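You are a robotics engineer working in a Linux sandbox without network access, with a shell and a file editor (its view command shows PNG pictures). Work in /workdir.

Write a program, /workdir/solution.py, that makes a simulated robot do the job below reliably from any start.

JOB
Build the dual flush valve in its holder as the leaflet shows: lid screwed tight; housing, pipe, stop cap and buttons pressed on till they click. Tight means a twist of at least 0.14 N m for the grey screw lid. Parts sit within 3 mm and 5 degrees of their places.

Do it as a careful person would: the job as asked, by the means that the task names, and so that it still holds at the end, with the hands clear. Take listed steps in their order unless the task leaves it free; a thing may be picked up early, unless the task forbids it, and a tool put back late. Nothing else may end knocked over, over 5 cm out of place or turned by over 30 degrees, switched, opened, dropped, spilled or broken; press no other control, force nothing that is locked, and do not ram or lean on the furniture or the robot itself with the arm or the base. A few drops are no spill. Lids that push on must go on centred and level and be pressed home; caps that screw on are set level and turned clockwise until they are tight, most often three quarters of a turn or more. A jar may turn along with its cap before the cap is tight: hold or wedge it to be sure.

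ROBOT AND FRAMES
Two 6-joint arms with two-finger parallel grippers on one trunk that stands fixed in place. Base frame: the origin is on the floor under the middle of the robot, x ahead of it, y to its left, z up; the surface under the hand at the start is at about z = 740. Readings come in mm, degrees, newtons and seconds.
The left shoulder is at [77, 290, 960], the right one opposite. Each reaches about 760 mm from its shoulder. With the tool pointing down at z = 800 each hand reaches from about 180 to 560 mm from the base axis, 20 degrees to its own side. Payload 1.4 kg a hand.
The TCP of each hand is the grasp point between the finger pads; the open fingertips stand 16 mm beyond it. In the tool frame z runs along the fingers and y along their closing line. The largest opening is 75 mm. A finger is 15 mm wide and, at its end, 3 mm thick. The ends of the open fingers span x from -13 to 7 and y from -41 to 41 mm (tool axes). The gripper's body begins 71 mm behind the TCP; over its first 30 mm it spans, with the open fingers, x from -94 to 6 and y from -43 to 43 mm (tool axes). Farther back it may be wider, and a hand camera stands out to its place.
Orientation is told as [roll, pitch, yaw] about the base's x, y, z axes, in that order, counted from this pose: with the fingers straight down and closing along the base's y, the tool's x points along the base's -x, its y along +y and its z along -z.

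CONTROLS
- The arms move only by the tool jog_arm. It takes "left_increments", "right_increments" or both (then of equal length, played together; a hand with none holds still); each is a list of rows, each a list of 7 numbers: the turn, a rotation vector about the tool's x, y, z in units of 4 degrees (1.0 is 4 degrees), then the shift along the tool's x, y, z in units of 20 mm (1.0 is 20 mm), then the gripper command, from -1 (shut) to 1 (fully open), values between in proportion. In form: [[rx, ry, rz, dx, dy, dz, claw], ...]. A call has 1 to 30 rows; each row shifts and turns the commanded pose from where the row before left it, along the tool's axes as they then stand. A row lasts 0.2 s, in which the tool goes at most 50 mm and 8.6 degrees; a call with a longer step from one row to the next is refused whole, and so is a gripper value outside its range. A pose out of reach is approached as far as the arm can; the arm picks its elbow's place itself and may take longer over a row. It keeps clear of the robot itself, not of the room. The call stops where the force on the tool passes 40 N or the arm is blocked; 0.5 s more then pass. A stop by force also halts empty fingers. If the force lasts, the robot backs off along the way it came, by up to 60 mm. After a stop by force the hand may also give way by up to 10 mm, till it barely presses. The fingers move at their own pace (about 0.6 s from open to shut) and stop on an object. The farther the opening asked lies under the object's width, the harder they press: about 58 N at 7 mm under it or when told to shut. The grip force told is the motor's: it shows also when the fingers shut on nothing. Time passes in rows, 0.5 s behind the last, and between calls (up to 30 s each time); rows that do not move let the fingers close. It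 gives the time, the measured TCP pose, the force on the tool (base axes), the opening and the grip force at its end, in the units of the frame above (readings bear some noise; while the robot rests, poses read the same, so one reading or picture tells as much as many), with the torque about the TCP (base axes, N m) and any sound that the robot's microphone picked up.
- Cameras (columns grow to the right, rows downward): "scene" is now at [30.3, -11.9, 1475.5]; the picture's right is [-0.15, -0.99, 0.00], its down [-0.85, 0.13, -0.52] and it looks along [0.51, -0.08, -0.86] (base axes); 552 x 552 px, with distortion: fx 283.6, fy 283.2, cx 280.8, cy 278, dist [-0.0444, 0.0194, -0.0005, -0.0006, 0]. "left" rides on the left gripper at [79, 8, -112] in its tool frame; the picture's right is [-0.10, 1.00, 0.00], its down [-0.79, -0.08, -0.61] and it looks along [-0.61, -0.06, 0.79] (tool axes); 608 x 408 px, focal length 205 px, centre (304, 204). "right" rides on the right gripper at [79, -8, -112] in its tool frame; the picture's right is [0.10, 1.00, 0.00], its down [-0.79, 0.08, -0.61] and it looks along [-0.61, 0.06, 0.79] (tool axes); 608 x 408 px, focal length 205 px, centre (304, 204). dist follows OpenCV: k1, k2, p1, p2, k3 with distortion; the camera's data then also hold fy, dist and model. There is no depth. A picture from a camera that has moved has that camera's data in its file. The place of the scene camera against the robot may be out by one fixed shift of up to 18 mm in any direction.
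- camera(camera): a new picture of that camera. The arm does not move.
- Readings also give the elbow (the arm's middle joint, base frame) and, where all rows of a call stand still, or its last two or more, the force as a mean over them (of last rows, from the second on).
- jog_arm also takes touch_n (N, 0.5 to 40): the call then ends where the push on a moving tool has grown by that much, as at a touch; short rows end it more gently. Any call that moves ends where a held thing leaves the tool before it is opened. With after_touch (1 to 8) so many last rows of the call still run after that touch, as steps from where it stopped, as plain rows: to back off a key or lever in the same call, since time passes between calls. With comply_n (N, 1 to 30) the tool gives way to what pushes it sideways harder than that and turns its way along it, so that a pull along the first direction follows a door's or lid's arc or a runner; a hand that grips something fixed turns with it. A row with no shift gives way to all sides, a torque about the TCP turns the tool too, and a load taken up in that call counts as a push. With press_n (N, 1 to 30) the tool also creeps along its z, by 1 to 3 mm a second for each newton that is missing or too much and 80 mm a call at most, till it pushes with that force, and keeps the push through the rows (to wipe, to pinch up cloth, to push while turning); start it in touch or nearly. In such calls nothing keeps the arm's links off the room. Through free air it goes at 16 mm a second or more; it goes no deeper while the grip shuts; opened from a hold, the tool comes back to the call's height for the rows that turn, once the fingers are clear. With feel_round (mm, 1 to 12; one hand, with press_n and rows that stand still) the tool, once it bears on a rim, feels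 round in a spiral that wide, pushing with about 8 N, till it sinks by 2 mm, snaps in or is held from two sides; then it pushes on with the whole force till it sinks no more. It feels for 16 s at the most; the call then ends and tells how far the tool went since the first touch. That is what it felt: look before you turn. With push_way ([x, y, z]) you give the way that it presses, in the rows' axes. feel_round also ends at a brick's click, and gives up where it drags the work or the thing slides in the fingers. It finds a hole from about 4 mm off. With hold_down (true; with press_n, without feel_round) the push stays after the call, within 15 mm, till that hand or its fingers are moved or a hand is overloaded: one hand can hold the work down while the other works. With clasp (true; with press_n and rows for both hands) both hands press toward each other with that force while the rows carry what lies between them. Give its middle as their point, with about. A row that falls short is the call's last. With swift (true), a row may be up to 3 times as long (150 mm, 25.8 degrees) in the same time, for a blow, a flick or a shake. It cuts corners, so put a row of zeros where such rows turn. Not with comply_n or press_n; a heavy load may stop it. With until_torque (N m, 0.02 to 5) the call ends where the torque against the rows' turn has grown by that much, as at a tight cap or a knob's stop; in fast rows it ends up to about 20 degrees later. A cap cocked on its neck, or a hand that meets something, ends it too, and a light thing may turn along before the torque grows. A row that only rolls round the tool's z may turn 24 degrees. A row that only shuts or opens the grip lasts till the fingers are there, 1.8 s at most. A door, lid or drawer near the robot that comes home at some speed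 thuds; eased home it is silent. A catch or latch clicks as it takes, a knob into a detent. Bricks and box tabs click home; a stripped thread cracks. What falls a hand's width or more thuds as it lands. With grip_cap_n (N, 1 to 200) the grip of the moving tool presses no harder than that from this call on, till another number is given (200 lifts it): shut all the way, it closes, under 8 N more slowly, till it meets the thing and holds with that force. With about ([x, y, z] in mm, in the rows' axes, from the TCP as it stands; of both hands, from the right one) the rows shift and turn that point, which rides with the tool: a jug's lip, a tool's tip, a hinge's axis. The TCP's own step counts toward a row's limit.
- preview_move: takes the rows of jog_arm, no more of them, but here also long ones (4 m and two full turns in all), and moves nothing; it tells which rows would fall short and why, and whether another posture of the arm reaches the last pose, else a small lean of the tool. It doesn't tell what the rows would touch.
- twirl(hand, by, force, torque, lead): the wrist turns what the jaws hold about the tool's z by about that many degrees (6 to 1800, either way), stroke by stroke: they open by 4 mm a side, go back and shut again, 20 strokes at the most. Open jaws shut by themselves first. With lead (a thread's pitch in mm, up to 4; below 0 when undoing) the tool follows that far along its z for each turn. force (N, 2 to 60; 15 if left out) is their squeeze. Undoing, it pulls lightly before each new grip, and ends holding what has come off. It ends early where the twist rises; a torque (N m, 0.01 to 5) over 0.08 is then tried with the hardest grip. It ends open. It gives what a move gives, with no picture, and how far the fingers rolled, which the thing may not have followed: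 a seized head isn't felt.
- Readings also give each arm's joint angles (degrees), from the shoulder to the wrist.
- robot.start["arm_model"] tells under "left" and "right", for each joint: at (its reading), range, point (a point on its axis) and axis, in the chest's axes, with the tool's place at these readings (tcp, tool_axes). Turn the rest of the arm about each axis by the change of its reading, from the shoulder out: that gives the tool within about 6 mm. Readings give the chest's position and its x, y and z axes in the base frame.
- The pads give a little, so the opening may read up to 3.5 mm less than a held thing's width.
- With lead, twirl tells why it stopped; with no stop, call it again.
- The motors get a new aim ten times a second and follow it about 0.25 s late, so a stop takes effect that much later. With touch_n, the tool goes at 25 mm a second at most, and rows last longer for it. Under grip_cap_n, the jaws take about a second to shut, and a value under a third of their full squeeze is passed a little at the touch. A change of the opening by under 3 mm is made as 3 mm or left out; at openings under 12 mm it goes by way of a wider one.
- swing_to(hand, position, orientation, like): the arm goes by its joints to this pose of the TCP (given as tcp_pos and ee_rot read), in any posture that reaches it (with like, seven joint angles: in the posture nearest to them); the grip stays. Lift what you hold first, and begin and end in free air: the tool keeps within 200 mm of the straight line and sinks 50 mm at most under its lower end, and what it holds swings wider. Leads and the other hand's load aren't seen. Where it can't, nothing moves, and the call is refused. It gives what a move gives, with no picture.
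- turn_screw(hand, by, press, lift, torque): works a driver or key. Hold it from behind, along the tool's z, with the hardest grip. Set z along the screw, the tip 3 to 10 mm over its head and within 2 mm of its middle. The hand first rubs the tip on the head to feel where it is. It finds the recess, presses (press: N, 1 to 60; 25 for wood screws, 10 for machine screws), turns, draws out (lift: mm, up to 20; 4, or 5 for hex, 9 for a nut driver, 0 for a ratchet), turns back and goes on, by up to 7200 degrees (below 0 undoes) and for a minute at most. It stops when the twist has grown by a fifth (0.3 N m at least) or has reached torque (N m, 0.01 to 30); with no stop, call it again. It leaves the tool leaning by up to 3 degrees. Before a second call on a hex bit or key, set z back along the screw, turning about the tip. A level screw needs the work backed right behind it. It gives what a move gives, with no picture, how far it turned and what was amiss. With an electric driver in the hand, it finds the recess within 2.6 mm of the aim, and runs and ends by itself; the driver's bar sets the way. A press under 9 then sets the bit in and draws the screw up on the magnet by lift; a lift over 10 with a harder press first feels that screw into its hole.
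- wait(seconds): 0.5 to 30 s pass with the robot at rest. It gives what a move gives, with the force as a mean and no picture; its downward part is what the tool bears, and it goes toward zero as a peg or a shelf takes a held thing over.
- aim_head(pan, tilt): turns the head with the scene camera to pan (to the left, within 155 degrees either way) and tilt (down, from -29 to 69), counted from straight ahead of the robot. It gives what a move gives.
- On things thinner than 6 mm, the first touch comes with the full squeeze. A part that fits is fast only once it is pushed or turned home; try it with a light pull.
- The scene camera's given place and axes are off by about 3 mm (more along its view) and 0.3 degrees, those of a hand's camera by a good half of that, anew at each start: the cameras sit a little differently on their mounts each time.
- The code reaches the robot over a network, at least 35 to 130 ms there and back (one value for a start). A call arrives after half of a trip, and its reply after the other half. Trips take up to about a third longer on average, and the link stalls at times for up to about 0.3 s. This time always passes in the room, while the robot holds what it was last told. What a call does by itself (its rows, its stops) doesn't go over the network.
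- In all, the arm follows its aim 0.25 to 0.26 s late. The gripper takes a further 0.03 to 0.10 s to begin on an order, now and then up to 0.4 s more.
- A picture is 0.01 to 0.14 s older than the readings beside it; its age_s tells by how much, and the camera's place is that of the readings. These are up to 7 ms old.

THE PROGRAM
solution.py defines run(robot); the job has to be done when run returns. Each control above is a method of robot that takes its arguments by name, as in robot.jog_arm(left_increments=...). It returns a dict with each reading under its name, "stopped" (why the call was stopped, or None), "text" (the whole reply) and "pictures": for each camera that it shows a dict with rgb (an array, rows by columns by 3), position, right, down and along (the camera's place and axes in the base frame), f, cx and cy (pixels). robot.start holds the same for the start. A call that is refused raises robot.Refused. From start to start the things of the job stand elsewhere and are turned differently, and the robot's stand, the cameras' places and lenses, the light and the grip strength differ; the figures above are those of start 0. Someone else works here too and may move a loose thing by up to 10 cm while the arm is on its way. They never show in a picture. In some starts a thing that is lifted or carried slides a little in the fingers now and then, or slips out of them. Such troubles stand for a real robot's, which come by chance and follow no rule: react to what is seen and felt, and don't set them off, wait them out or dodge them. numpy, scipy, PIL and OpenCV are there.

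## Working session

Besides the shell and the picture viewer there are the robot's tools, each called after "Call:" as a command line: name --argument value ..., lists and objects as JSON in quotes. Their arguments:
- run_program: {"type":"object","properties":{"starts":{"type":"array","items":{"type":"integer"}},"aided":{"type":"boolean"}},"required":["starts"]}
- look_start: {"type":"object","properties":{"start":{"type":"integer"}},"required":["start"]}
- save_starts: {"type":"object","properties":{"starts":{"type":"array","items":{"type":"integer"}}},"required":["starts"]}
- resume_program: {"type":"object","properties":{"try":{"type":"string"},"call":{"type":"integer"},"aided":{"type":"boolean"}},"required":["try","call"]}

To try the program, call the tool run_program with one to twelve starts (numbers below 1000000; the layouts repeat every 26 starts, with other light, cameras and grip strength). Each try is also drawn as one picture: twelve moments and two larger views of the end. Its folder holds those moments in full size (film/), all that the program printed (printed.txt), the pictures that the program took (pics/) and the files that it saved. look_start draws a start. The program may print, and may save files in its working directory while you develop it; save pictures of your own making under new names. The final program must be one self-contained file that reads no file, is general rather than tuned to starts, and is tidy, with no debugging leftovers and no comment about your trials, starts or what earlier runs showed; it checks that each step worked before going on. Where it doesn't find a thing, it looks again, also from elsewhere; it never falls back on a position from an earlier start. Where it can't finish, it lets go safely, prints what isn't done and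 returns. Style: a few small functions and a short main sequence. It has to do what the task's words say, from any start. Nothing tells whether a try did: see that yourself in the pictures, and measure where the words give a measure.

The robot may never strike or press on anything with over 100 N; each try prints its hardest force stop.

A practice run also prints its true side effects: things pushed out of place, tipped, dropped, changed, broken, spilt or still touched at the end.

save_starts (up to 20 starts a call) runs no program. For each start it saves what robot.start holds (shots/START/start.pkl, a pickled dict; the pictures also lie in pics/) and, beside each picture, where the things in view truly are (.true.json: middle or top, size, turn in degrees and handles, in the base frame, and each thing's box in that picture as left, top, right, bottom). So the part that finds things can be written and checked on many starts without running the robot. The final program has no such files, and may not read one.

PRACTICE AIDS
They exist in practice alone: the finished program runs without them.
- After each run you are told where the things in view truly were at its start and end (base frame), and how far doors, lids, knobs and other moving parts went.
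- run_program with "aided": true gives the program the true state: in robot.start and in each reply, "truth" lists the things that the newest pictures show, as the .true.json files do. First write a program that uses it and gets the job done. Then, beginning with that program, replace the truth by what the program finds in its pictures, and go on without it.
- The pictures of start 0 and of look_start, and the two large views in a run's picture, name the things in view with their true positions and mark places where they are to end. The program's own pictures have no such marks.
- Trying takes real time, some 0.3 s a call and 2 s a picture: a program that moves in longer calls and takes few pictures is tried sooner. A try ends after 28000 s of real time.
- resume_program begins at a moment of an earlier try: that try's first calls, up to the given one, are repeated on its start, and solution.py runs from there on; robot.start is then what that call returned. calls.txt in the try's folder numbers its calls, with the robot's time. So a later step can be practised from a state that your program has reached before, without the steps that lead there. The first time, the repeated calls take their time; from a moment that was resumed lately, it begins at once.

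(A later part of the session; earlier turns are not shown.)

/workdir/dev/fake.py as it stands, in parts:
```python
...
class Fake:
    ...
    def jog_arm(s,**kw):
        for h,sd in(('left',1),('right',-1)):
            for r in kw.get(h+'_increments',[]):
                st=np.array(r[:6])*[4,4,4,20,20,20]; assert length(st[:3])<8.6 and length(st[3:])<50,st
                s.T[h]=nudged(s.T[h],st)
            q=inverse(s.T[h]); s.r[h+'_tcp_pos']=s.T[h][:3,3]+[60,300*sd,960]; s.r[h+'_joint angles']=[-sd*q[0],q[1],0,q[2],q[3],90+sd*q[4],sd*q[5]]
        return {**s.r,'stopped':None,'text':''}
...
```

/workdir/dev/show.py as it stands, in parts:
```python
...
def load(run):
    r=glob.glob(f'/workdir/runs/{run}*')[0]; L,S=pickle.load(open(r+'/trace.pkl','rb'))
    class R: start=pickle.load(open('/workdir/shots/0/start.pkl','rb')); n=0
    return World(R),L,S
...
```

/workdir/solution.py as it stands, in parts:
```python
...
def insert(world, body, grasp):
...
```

View /workdir/v/leaflet.png

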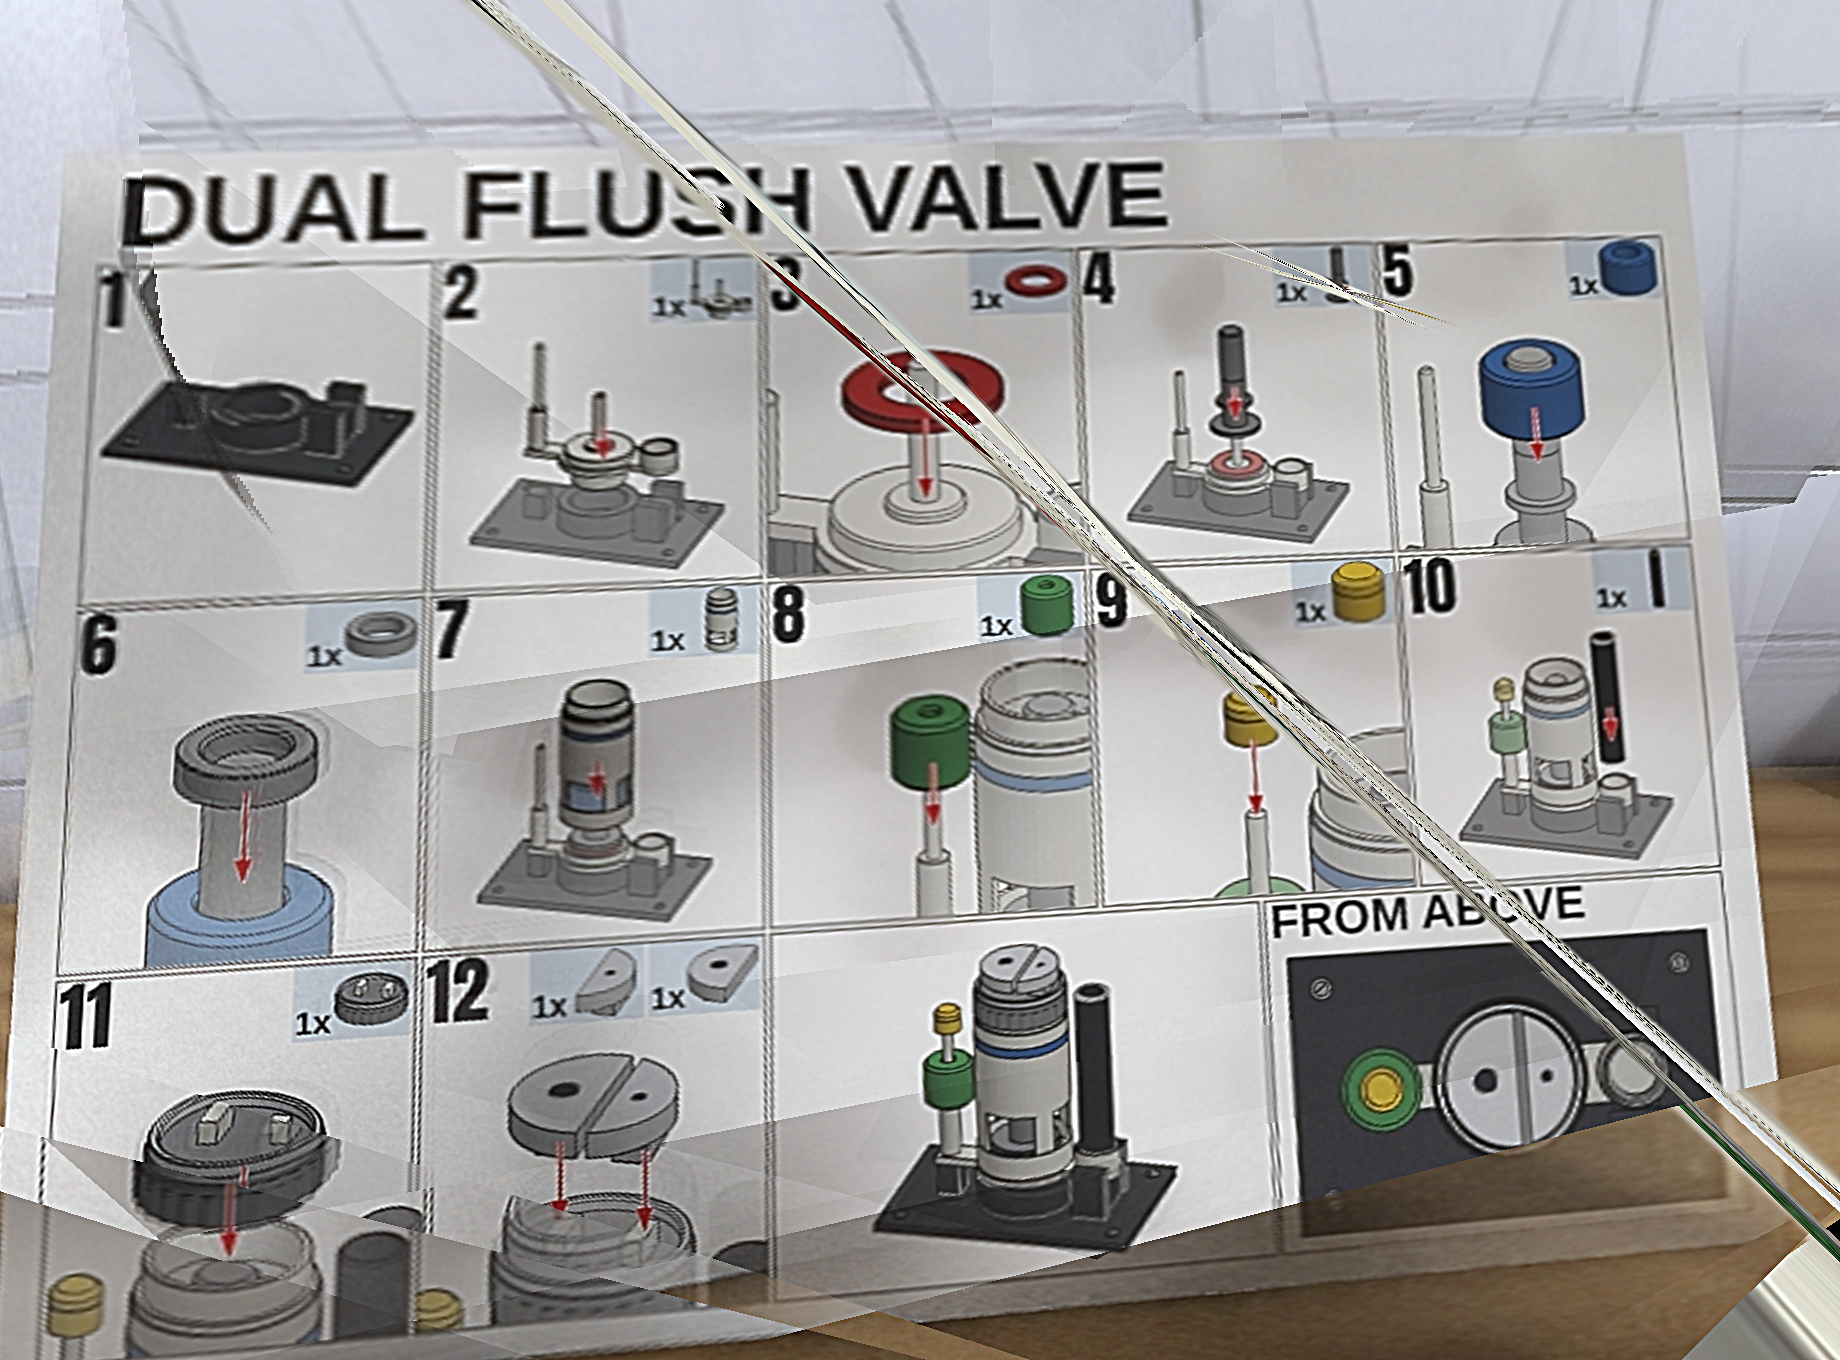

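```bash
cd /workdir && ls runs/ && ls runs/017*/ && grep -v '   look' runs/017*/trace.txt | cut -c1-230 | tail -70
```

```text
002_start1
004_start9
005_start9
006_start0
007_start0
008_start0
009_start26
009_start41
010_start26
010_start41
011_start0
012_start0
013_start0
014_start0
015_start0
016_start0
017_start0
calls.txt
film
film.png
pics
printed.txt
solution.py
trace.pkl
trace.txt
172 p47 hover [-0.2  0.9 42.4]
173 p47 peck [ 1.4  1.5 32.5]
174 p48 seen [ 1.1  1.5 31.9]
175 p48 slid 10.00 [-0.   1.1  9.9]
176 p49 down [ 0.3  0.8 10.4]
178 p50 free [-0.1  0.1  0.6]
180 p51 after [-0.   0.2  0.5]
180 p51 == state housing
180 p51 plan housing left tilt 47 [ 0.   0.  80.8] False
205 p59 hover [-0.5  0.  10.4]
206 p59 peck [0.4 0.2 1.9]
207 p60 seen [0.5 0.5 2.2]
208 p60 slid 0.00 [0.3 0.3 2.2]
209 p60 wiggled [-1.1 -0.1  1.5]
210 p60    said ['heard: snap']
210 p60 pressed 28 [-6.8  7.2 -8.7] ['heard: snap']
212 p61 down [0.2 1.7 0.7]
214 p62 free [ 0. -0. -0.]
216 p63 after [-0.2  0.6 -0.3]
216 p63 == state green float
216 p63 plan green float left tilt 32 [ 0.   0.  19.6] False
238 p70 hover [-0.6 -0.2 64.3]
239 p70 peck [ 0.5  0.  52.8]
240 p71 seen [ 0.2  0.1 52.7]
241 p71 slid 0.00 [ 0.2 -0.7  1.3]
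242 p71 pressed 5 [-0.4  0.3  0.7] []
244 p72 down [0.  0.3 1.4]
246 p73 free [-0.9  0.4  1.2]
248 p74 after [-1.2  0.4  1.1]
248 p74 == state stop cap
248 p74 plan stop cap right tilt 18 [ 0.   0.  10.7] False
266 p81 hover [-0.1  0.4 12.3]
267 p81 peck [-0.4  0.4  3.9]
268 p82 seen [-0.3  0.3  3.9]
269 p82 slid 0.00 [-0.5  0.2  0.1]
270 p82    said ['heard: snap']
270 p82 pressed 28 [ -4.6  -1.4 -12.4] ['heard: snap']
272 p83 down [-0.   0.9 -2.3]
274 p84 free [ 0.  0. -0.]
276 p85 after [0. 0. 0.]
276 p85 == state overflow pipe
276 p85 plan overflow pipe right tilt 25 [ 0.   0.  83.2] False
294 p92 hover [-0.7  0.9 19.8]
295 p92 peck [ 0.  -0.3  9.3]
296 p93 seen [ 0.1  0.  10.1]
297 p93 slid 0.00 [ 1.3 -0.1  2.5]
298 p93 wiggled [-0.3 -0.7  2.1]
299 p93    said ['heard: snap']
299 p93 pressed 28 [-6.4 -4.6 -7.7] ['heard: snap']
301 p94 down [-0.4 -0.5  1.1]
302 p94    said ["right hand out of reach, approached as far as the arm can: row 1 (row 1: the arm can't take that pose from this posture; short by 0.0 mm and 3.0 degrees)"]
303 p95 free [-0.6  0.3  2.3]
305 p96 after [-0.7  0.4  2.1]
305 p96 == state screw lid
305 p96 plan screw lid right tilt 18 [ 0.   0.  11.7] False
344 p103 hover [-4.1 -2.2 11.4]
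345 p103 peck [ 1.9  1.  11.3]
346 p104 seen [ 2.9  0.7 12.2]
347 p104 wiggled [0.4 1.1 7. ]
348 p104 slid 0.00 [0.2 2.3 6.8]
349 p104 wiggled [-0.2  2.1  5.9]
350 p104 pressed 5 [0.1 2.5 5.7] []
352 p105 down [0.3 1.8 5.9]
353 p105    said ["right hand out of reach, approached as far as the arm can: row 1 (row 1: the arm can't take that pose from this posture; short by 0.0 mm and 4.0 degrees)"]
354 p106 free [0.2 0.4 7.2]
356 p107 after [0.2 0.4 7.1]
356 p107 == state small button
356 p107 plan small button left tilt 18 [15.2  0.  14.2] [265. -15.]
374 p112 plan small button right tilt 32 [15.2  0.  15.1] False
393 p115 TROUBLE the small button is not where it was
```

```bash
cd /workdir && python - <<'E'
import json,glob
for f in sorted(glob.glob('shots/0/pics/*scene*.true.json')+glob.glob('shots/0/*scene*.true.json')):
    d=json.load(open(f))
    items=d if isinstance(d,list) else d.get('things',d)
    for t in items:
        print({k:v for k,v in t.items() if k!='box'})
E
sed -n '296,304p;348,356p' runs/017*/calls.txt | cut -c1-260; cat runs/017*/printed.txt | cut -c1-400 | tail -30
```

```text
{'name': 'valve seat', 'centre': [490.0, 115.0, 798.0], 'size': [116.0, 60.0, 116.0], 'yaw': -4.0, 'tilt': 0, 'foot_top_z': [740.0, 856.0]}
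{'name': 'red seal washer', 'centre': [459.0, -197.0, 758.0], 'size': [43.0, 43.0, 4.0], 'yaw': -84.0, 'tilt': 0, 'foot_top_z': [756.0, 760.0]}
{'name': 'grey lift tube', 'centre': [555.0, -251.0, 788.0], 'size': [41.0, 41.0, 96.0], 'yaw': 42.0, 'tilt': 0, 'foot_top_z': [740.0, 836.0]}
{'name': 'blue float', 'centre': [376.0, -215.0, 755.0], 'size': [43.0, 43.0, 30.0], 'yaw': 30.0, 'tilt': 0, 'foot_top_z': [740.0, 770.0]}
{'name': 'steel ring weight', 'centre': [309.0, -414.0, 744.0], 'size': [33.0, 33.0, 9.0], 'yaw': -40.0, 'tilt': 0, 'foot_top_z': [740.0, 749.0]}
{'name': 'green float', 'centre': [310.0, -197.0, 754.0], 'size': [29.0, 29.0, 28.0], 'yaw': 138.0, 'tilt': 0, 'foot_top_z': [740.0, 768.0]}
{'name': 'white valve housing', 'centre': [398.0, 234.0, 768.0], 'size': [57.0, 57.0, 114.0], 'yaw': 95.0, 'tilt': 90, 'foot_top_z': [740.0, 797.0]}
{'name': 'black overflow pipe', 'centre': [470.0, -309.0, 808.0], 'size': [21.0, 21.0, 120.0], 'yaw': -84.0, 'tilt': 0, 'foot_top_z': [748.0, 868.0]}
{'name': 'yellow stop cap', 'centre': [320.0, -279.0, 747.0], 'size': [16.0, 16.0, 14.0], 'yaw': -55.0, 'tilt': 0, 'foot_top_z': [740.0, 754.0]}
{'name': 'grey screw lid', 'centre': [333.0, -87.0, 751.0], 'size': [58.0, 58.0, 23.0], 'yaw': 86.0, 'tilt': 0, 'foot_top_z': [740.0, 763.0]}
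{'name': 'large flush button', 'centre': [359.0, 47.0, 748.0], 'size': [27.0, 48.0, 16.0], 'yaw': -158.0, 'tilt': 0, 'foot_top_z': [740.0, 756.0]}
{'name': 'small flush button', 'centre': [581.0, 237.0, 748.0], 'size': [18.0, 47.0, 16.0], 'yaw': -117.0, 'tilt': 0, 'foot_top_z': [740.0, 756.0]}
{'name': 'peg board', 'centre': [465.0, -254.0, 757.0], 'size': [170.0, 64.0, 34.0], 'yaw': -84.0, 'tilt': 0, 'foot_top_z': [740.0, 774.0]}
296 613.2 s camera
297 615.2 s jog_arm
298 621.2 s jog_arm
299 625.1 s jog_arm
300 626.9 s jog_arm
301 627.1 s camera
302 629.6 s jog_arm
303 629.7 s camera
304 632.7 s jog_arm
348 733.7 s jog_arm
349 739.8 s jog_arm
350 741.8 s jog_arm
351 743.1 s jog_arm
352 743.2 s camera
353 745.2 s jog_arm
354 745.3 s camera
355 748.0 s jog_arm
356 748.2 s camera
the small button is not where it was
919 s
```

```bash
cd /workdir && ls shots/0 shots/0/pics; python - <<'E'
import json,glob
f=glob.glob('shots/0/pics/*scene*.true.json')[0]
d=json.load(open(f)); print(type(d), d.keys() if isinstance(d,dict) else len(d))
if isinstance(d,dict):
    for k,v in d.items():
        if k!='things': print(k, v)
E
ls start0 start0/pics; cat start0/pics/000_scene.json | head -c 1500
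```

```text
shots/0:
pics
start.pkl

shots/0/pics:
000_left.json
000_left.png
000_left.true.json
000_right.json
000_right.png
000_right.true.json
000_scene.json
000_scene.png
000_scene.true.json
<class 'dict'> dict_keys(['time_s', 'things'])
time_s 0.0
start0:
pics

start0/pics:
000_left.json
000_left.png
000_right.json
000_right.png
000_scene.json
000_scene.png
{"position": [30.3, -11.9, 1475.5], "right": [-0.1533, -0.9882, 0.0], "down": [-0.8457, 0.1312, -0.5172], "along": [0.5111, -0.0793, -0.8559], "f": 283.6, "cx": 280.8, "cy": 278.0, "fy": 283.2, "dist": [-0.0444, 0.0194, -0.0005, -0.0006, 0], "model": "radial", "age_s": 0.035}
```

View /workdir/start0/pics/000_scene.png

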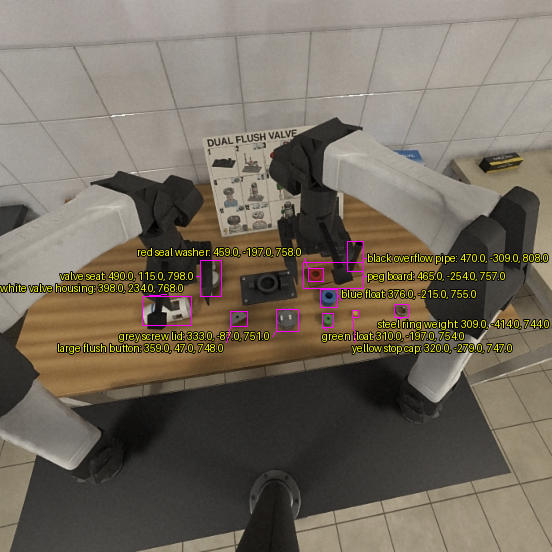

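```bash
cd /workdir && cat > dev/e10.py <<'E'
def run(robot):
    def show(tag,r):
        print(tag,[l for l in r['text'].split('\n') if l and not l.startswith(('left_','right_','chest','head','time','right joints','left joints'))], r.get('right_joint angles'), r.get('right_tcp_pos'), r.get('right_finger_gap'), r.get('right_wrist_force'))
    show('start',robot.start)
    Z=[0]*6
    show('prev shut',robot.preview_move(right_increments=[Z+[-1]]))
    show('prev open',robot.preview_move(right_increments=[Z+[-.2]]))
    show('jog shut',robot.jog_arm(right_increments=[Z+[-1]]*2))
    show('jog shut cap',robot.jog_arm(right_increments=[Z+[-1]]*2,grip_cap_n=30))
    show('jog open',robot.jog_arm(right_increments=[Z+[-.2]]*2,grip_cap_n=30))
    show('jog open',robot.jog_arm(right_increments=[Z+[-.2]]*2))
    show('up',robot.jog_arm(right_increments=[[0,0,0,-.1,0,-.25,-.2]]*4+[Z+[-.2]]*2))
E
cp dev/e10.py solution.py; python - <<'E'
import pickle,numpy as np,sys
sys.path.insert(0,'/workdir')
np.set_printoptions(precision=2,suppress=True,linewidth=200)
L,S=pickle.load(open('/workdir/runs/017_start0/trace.pkl','rb'))
for i in (60,61,62,63,82,83,84,85,93,94,95,96,104,105,106,107):
    l=L[i-1]; a=l['state']['arms'][l['arm']=='right'][0]
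    print(i,l['state']['n'],l['arm'],'q',a['q'],'aim-q',a['aim']-a['q'],'gap',a['gap'])
E
```

```text
60 207 left q [-32.03  40.99  83.93  26.12 -39.61 -46.79] aim-q [ 0.36  1.42  0.5  -1.11 -1.38 -0.45] gap 56.0
61 212 left q [-32.37  40.41  85.4   24.7  -39.29 -46.4 ] aim-q [-0.25  0.78  1.21  2.85  2.22  0.17] gap 56.0
62 214 left q [-32.37  40.43  86.25  25.73 -37.99 -46.4 ] aim-q [-0.25  0.75  0.36  1.82  0.92  0.17] gap 66.2
63 216 left q [-32.41  35.05  65.03  51.85 -38.01 -46.19] aim-q [-0.11 -1.11 -1.46  1.12 -0.29  0.22] gap 66.2
82 268 right q [38.28 45.23 62.48 57.96 12.89 52.81] aim-q [ 0.33  1.41  0.43 -0.63 -0.62  0.51] gap 14.7
83 272 right q [38.43 45.94 62.82 57.29 12.91 52.8 ] aim-q [ 0.32  3.39  1.9  -0.16 -0.62  0.56] gap 14.7
84 274 right q [38.44 47.71 64.44 56.79 12.52 52.88] aim-q [ 0.31  1.61  0.28  0.34 -0.22  0.48] gap 24.6
85 276 right q [38.41 47.15 58.98 63.55 12.1  53.21] aim-q [ 0.35 -1.9  -0.7   0.12 -0.11  0.27] gap 24.6
93 296 right q [23.29 29.96 91.01 44.28 24.89 65.8 ] aim-q [ 0.27  1.18 -1.23  0.72 -0.4   0.64] gap 21.1
94 301 right q [23.04 32.26 89.52 45.03 24.82 65.99] aim-q [-0.14  2.39  1.39 -0.85 -0.86  0.45] gap 21.1
95 303 right q [23.07 32.08 89.4  45.11 24.89 66.  ] aim-q [-0.16  2.57  1.5  -0.93 -0.93  0.44] gap 31.0
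96 305 right q [22.68 26.17 89.25 47.87 25.69 66.31] aim-q [ 0.17  2.21 -6.72  5.71 -0.44  0.18] gap 31.0
104 346 right q [32.46 34.3  75.54 50.65 13.79 42.9 ] aim-q [ 0.    6.05 -3.91  4.13  0.63  0.71] gap 56.6
105 352 right q [32.89 34.51 76.5  49.79 14.19 42.7 ] aim-q [ 0.56  5.57 -3.33  4.39 -0.7   0.51] gap 56.6
106 354 right q [32.85 34.38 76.32 49.93 14.12 42.59] aim-q [ 0.6   5.7  -3.15  4.25 -0.62  0.62] gap 66.6
107 356 right q [32.75 27.61 81.91 47.8  13.88 42.7 ] aim-q [  0.59   7.87 -16.08  13.14  -0.16   0.44] gap 66.6
```

Call:
resume_program --try "017_start0" --call 301 --aided true

```text
start 0: the program ran to its end; ended at 634 s after 7 calls; force stops 0; side effects: valve pipe is still touched; picture: runs/018_start0/film.png
truly, at the start (base frame, mm): valve seat middle [490.0, 115.0, 798.0], turned -4.0 degrees; red seal washer middle [459.0, -197.0, 758.0], turned -84.0 degrees; grey lift tube middle [555.0, -251.0, 788.0], turned 42.0 degrees; blue float middle [376.0, -215.0, 755.0], turned 30.0 degrees; steel ring weight middle [309.0, -414.0, 744.0], turned -40.0 degrees; green float middle [310.0, -197.0, 754.0], turned 138.0 degrees; white valve housing middle [398.0, 234.0, 768.0], turned 95.0 degrees; black overflow pipe middle [470.0, -309.0, 808.0], turned -84.0 degrees; yellow stop cap middle [320.0, -279.0, 747.0], turned -55.0 degrees; grey screw lid middle [333.0, -87.0, 751.0], turned 86.0 degrees; large flush button middle [359.0, 47.0, 748.0], turned -158.0 degrees; small flush button middle [581.0, 237.0, 748.0], turned -117.0 degrees; peg board middle [465.0, -254.0, 757.0], turned -84.0 degrees
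truly, at the end (base frame, mm): valve seat middle [446.0, -53.0, 806.0], turned -91.0 degrees; red seal washer middle [446.0, -50.0, 780.0], turned -55.0 degrees; grey lift tube middle [446.0, -50.0, 830.0], turned 55.0 degrees; blue float middle [446.0, -50.0, 825.0], turned 19.0 degrees; steel ring weight middle [445.0, -50.0, 845.0], turned 169.0 degrees; green float middle [446.0, -3.0, 821.0], turned 134.0 degrees; white valve housing middle [446.0, -50.0, 829.0], turned 89.0 degrees; black overflow pipe middle [445.0, -97.0, 832.0], turned -10.0 degrees; yellow stop cap middle [446.0, -2.0, 863.0], turned 123.0 degrees; grey screw lid middle [333.0, -87.0, 751.0], turned 86.0 degrees; large flush button middle [359.0, 47.0, 748.0], turned -158.0 degrees; small flush button middle [581.0, 237.0, 748.0], turned -117.0 degrees; peg board middle [465.0, -255.0, 757.0], turned -84.0 degrees; valve leaflet middle [762.0, -131.0, 873.0], turned -88.0 degrees
start ['taken'] [23.0, 32.3, 0.0, 89.5, 45.0, 65.2, -66.0] [450.5, -97.6, 865.7] 21.1 [-2.6, -1.5, 7.7]
prev shut ['every row is in reach'] None None None None
prev open ['every row is in reach'] None None None None
jog shut [] [23.0, 32.3, 0.0, 89.5, 45.0, 65.2, -66.0] [450.5, -97.6, 865.7] 21.1 [-3.0, -1.2, 6.9]
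jog shut cap [] [23.1, 32.3, 0.0, 89.5, 44.9, 65.2, -66.0] [450.5, -97.5, 865.7] 21.1 [-2.9, -0.9, 7.3]
jog open ["right hand out of reach, approached as far as the arm can: row 1 (row 1: the arm can't take that pose from this posture; short by 0.0 mm and 3.0 degrees)"] [23.1, 32.1, 0.0, 89.4, 45.1, 65.1, -66.0] [450.8, -96.8, 867.6] 30.1 [0.1, 0.5, 0.6]
jog open [] [23.1, 32.1, 0.0, 89.4, 45.1, 65.1, -66.0] [450.8, -96.8, 867.6] 30.1 [-0.7, 0.3, -0.3]
up [] [22.6, 31.8, 0.0, 93.5, 42.1, 65.1, -66.5] [443.5, -104.3, 852.0] 30.1 [2.4, 1.8, -3.8]
```

```bash
cd /workdir && python - <<'E'
import pickle,numpy as np,sys
sys.path.insert(0,'/workdir')
np.set_printoptions(precision=1,suppress=True,linewidth=200,floatmode='fixed',sign='+')
L,S=pickle.load(open('/workdir/runs/017_start0/trace.pkl','rb'))
F=np.array([0.3, 1.35, 0.6, 0.55, 0.55, 0.55])
for i,l in enumerate(L[:96],1):
    a=l['state']['arms'][l['arm']=='right'][0]
    if i%2==0: print(i,l['state']['n'],l['arm'][0],(l['body'] or '')[:6].ljust(6),'lag-F',a['aim']-a['q']-F*a['way'],'sag',a['sag'],round(float(a['gap'])))
E
grep -v '   look' runs/017*/trace.txt | cut -c1-150 | head -50
```

```text
2 54 r seal w lag-F [+0.1 -0.2 -0.1 +0.2 -0.0 -0.1] sag [+0.1 -0.2 +0.2 +0.0 -0.1 -0.1] 59
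4 59 r seal w lag-F [+0.1 -0.5 +0.3 -0.3 -0.1 +0.1] sag [+0.0 +0.0 -0.3 +0.3 -0.2 -0.1] 42
6 64 r seal w lag-F [+0.0 +0.1 -0.6 +0.1 -0.2 +0.0] sag [+0.1 +0.0 -0.5 +0.1 -0.1 -0.1] 42
8 70 r seal w lag-F [+0.1 -0.5 +0.2 -0.1 -0.1 +0.1] sag [+0.1 -0.4 +0.1 -0.1 -0.1 +0.1] 44
10 74 r seal w lag-F [-0.1 +0.2 +0.7 -0.7 +0.1 +0.4] sag [+0.1 -0.4 +0.1 -0.1 -0.1 +0.1] 44
12 79 r seal w lag-F [+0.2 +0.1 +0.8 -1.0 -0.5 +0.0] sag [-0.1 -0.3 +0.2 -0.4 +0.0 +0.2] 44
14 86 r seal w lag-F [+0.2 -0.2 +0.2 -0.1 -0.2 -0.2] sag [+0.1 -0.3 +0.2 -0.1 -0.1 -0.1] 44
16 91 r seal w lag-F [+0.2 -0.0 +0.0 -0.1 -0.1 -0.1] sag [+0.1 -0.3 +0.2 -0.1 -0.1 -0.1] 44
18 95 r seal w lag-F [+0.2 -0.2 -0.1 -0.4 -0.1 -0.2] sag [+0.1 -0.3 +0.2 -0.1 -0.1 -0.1] 53
20 99 r lift t lag-F [+0.0 +0.3 -1.0 +0.6 +0.3 -0.2] sag [+0.1 +0.2 -0.8 +0.5 +0.2 -0.2] 36
22 105 r lift t lag-F [-0.0 -0.3 -0.5 +0.1 -0.1 -0.1] sag [-0.1 -0.1 -0.2 -0.1 +0.1 +0.2] 19
24 110 r lift t lag-F [+0.0 -0.1 -0.7 +0.3 -0.2 +0.0] sag [+0.0 -0.2 -0.4 +0.0 -0.2 -0.0] 19
26 115 r lift t lag-F [+0.1 -0.1 +0.7 -1.1 +0.0 -0.0] sag [+0.1 -0.2 -0.5 -0.1 -0.1 -0.1] 19
28 123 r lift t lag-F [+0.0 +0.9 +0.2 +0.4 -0.1 -0.2] sag [+0.1 -0.2 -0.5 -0.1 -0.1 -0.1] 29
30 127 r blue f lag-F [-0.1 -0.6 -0.2 +0.2 -0.2 +0.1] sag [+0.1 -0.2 -0.5 -0.1 -0.1 -0.1] 60
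32 132 r blue f lag-F [-0.1 -0.4 +0.1 -0.3 +0.3 +0.1] sag [-0.1 -0.4 +0.1 -0.2 +0.3 +0.1] 60
34 137 r blue f lag-F [-0.3 -0.8 -0.2 -0.2 +0.2 +0.1] sag [-0.1 -0.4 +0.1 -0.2 +0.3 +0.1] 43
36 141 r blue f lag-F [+0.1 -0.5 +0.1 -0.2 -0.2 -0.2] sag [+0.1 -0.5 +0.0 -0.2 -0.1 -0.2] 43
38 148 r blue f lag-F [+0.1 +0.5 +0.6 -0.2 +0.2 -0.2] sag [+0.1 -0.5 +0.0 -0.2 -0.1 -0.2] 43
40 152 r blue f lag-F [+0.2 -0.2 +0.2 -0.4 -0.0 -0.2] sag [+0.1 -0.5 +0.0 -0.2 -0.1 -0.2] 53
42 157 r ring w lag-F [+0.1 -0.6 -0.1 +0.3 -0.1 -0.1] sag [+0.3 -0.6 -0.1 +0.2 -0.1 -0.1] 50
44 163 r ring w lag-F [-0.1 +0.4 -0.3 +0.1 +0.0 +0.2] sag [+0.1 -0.6 +0.1 -0.1 -0.2 -0.1] 33
46 168 r ring w lag-F [+0.0 -0.4 +0.2 -0.5 -0.2 -0.1] sag [+0.0 -0.5 +0.2 -0.4 -0.4 -0.1] 33
48 174 r ring w lag-F [-0.1 -0.4 +0.4 -0.3 -0.1 +0.1] sag [-0.1 -0.1 -0.4 +0.0 -0.1 -0.0] 33
50 178 r ring w lag-F [-0.1 -0.4 -0.2 +0.2 +0.2 +0.3] sag [-0.1 -0.1 -0.4 +0.0 -0.1 -0.0] 43
52 183 l housin lag-F [+0.1 -0.3 -0.4 +0.4 -0.6 -0.2] sag [+0.0 +0.1 -0.9 +0.3 +0.2 +0.0] 73
54 187 l housin lag-F [+0.1 -0.3 -0.1 -0.1 -0.7 +0.0] sag [+0.1 -0.3 -0.2 -0.1 -0.6 +0.0] 73
56 193 l housin lag-F [+0.2 -0.5 -0.2 -0.2 -0.1 -0.1] sag [+0.1 -0.3 -0.2 -0.1 -0.6 +0.0] 56
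58 201 l housin lag-F [+0.0 -0.3 -0.1 -0.3 -0.8 +0.0] sag [+0.1 -0.2 -0.1 -0.4 -0.8 -0.0] 56
60 207 l housin lag-F [+0.1 +0.1 -0.1 -0.6 -0.8 +0.1] sag [+0.1 -0.2 -0.1 -0.4 -0.8 -0.1] 56
62 214 l housin lag-F [+0.1 +2.1 -0.2 +2.4 +0.4 -0.4] sag [+0.1 -0.2 -0.1 -0.4 -0.8 -0.1] 66
64 218 l green  lag-F [+0.3 +0.2 -0.9 +0.4 +0.1 -0.1] sag [+0.1 -0.2 -0.1 -0.4 -0.8 -0.1] 46
66 226 l green  lag-F [-0.1 -0.3 -0.1 +0.0 +0.2 -0.2] sag [-0.1 -0.2 -0.1 -0.2 +0.2 -0.1] 46
68 231 l green  lag-F [-0.0 -0.1 +0.5 -0.2 -0.2 +0.1] sag [-0.1 -0.2 -0.1 -0.2 +0.2 -0.1] 29
70 238 l green  lag-F [+0.1 -0.0 -0.2 -0.2 -0.4 +0.2] sag [+0.0 -0.2 -0.0 -0.2 -0.4 +0.1] 29
72 244 l green  lag-F [-0.0 +0.8 +0.7 +0.9 +0.6 +0.1] sag [+0.0 -0.2 -0.0 -0.2 -0.4 +0.1] 29
74 248 l green  lag-F [-0.1 -0.5 -0.1 -0.1 -0.2 +0.4] sag [+0.0 -0.2 -0.0 -0.2 -0.4 +0.1] 39
76 253 r stop c lag-F [+0.1 -0.4 -0.1 -0.0 -0.2 +0.1] sag [+0.1 -0.3 -0.1 -0.0 -0.2 +0.1] 33
78 258 r stop c lag-F [+0.0 +0.7 -0.4 +0.0 -0.0 +0.0] sag [+0.1 -0.3 -0.1 -0.1 -0.3 -0.1] 15
80 263 r stop c lag-F [+0.0 +0.1 -0.8 +0.2 -0.0 -0.2] sag [+0.0 +0.0 -0.7 +0.1 -0.2 -0.2] 15
82 268 r stop c lag-F [+0.0 +0.1 -0.2 -0.1 -0.1 -0.0] sag [+0.1 -0.3 +0.0 -0.1 +0.0 +0.0] 15
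84 274 r stop c lag-F [+0.0 +0.3 -0.3 +0.9 +0.3 -0.1] sag [+0.1 -0.3 +0.0 -0.1 +0.0 +0.0] 25
86 278 r overfl lag-F [+0.3 -0.4 -0.7 +0.5 +0.1 -0.0] sag [+0.1 -0.3 +0.0 -0.1 +0.0 +0.0] 37
88 282 r overfl lag-F [+0.2 -0.3 +0.1 -0.2 -0.2 -0.1] sag [+0.2 -0.3 +0.1 -0.2 -0.1 -0.1] 37
90 287 r overfl lag-F [-0.0 -0.4 -0.3 +0.1 +0.2 -0.2] sag [+0.2 -0.3 +0.1 -0.2 -0.1 -0.1] 21
92 294 r overfl lag-F [+0.1 -0.3 -0.5 -0.0 -0.3 -0.1] sag [+0.1 -0.3 -0.5 +0.0 -0.2 -0.1] 21
94 301 r overfl lag-F [+0.2 +1.0 +2.0 -0.3 -1.4 -0.1] sag [+0.1 -0.3 -0.5 +0.0 -0.2 -0.1] 21
96 305 r overfl lag-F [+0.5 +3.6 -6.1 +5.2 -1.0 -0.4] sag [+0.1 -0.3 -0.5 +0.0 -0.2 -0.1] 31
47 p0 [('holder', 0.87), ('valve seat', 0.81), ('seal washer', 1.02), ('lift tube', 0.88), ('blue float', 0.97), ('ring weight', 0.85), ('housing', 0.
47 p0 == state seal washer
47 p0 plan seal washer right tilt 10 [ 0.  -0.   5.5] False
70 p8 hover [-0.   0.8  7.3]
71 p8 peck [-0.8  1.2  1.6]
72 p9 seen [-0.9  1.1  1.8]
73 p9 wiggled [-1.6 -0.4  1.7]
77 p11 hover [0.1 0.4 8.4]
78 p11 peck [2.2 1.  2.3]
79 p12 seen [2.4 0.9 2.4]
80 p12 wiggled [2.4 0.2 2.2]
86 p14 hover [ 0.7 -0.5  7.8]
87 p14 peck [0.  1.  2.1]
88 p15 seen [-0.1  1.   2.4]
89 p15 wiggled [-0.1  0.4  2.3]
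90 p15 slid 2.00 [ 0.4 -0.3  2.6]
91 p16 down [-0.1  0.9  2.5]
93 p17 free [0.3 0.8 0.8]
95 p18 after [-0.7  1.9  1.8]
95 p18 == state lift tube
95 p18 plan lift tube right tilt 18 [ 0.   0.  52.7] False
113 p25 hover [ 0.2 -0.1 47.7]
114 p25 peck [ 2.2  1.1 42.8]
115 p26 seen [ 1.7  1.  42.7]
116 p26 wiggled [-3.4 -1.6 35.2]
117 p26 slid 0.00 [0.6 1.1 3.6]
118 p26 wiggled [ 0.8 -0.6  0.3]
119 p26 pressed 5 [ 0.7 -0.3 -0.1] []
121 p27 down [ 0.8 -0.2  0.6]
123 p28 free [ 0.6 -0.3  1. ]
125 p29 after [ 0.7 -0.1  1.1]
125 p29 == state blue float
125 p29 plan blue float right tilt 10 [ 0.  0. 17.] False
141 p36 hover [ 0.2  0.2 72. ]
142 p36 peck [ 0.7  0.9 61.9]
143 p37 seen [ 0.6  0.9 61.7]
144 p37 slid 0.00 [-0.   1.   4.2]
145 p37 wiggled [-1.5  1.5 -1.4]
146 p37 pressed 5 [-0.7  0.5 -1.8] []
148 p38 down [ 0.   0.8 -1.7]
150 p39 free [ 0.3 -0.1 -0.8]
152 p40 after [ 0.3  0.1 -0.6]
152 p40 == state ring weight
152 p40 plan ring weight right tilt 10 [-0.  0.  9.] False
172 p47 hover [-0.2  0.9 42.4]
173 p47 peck [ 1.4  1.5 32.5]
174 p48 seen [ 1.1  1.5 31.9]
175 p48 slid 10.00 [-0.   1.1  9.9]
176 p49 down [ 0.3  0.8 10.4]
178 p50 free [-0.1  0.1  0.6]
```

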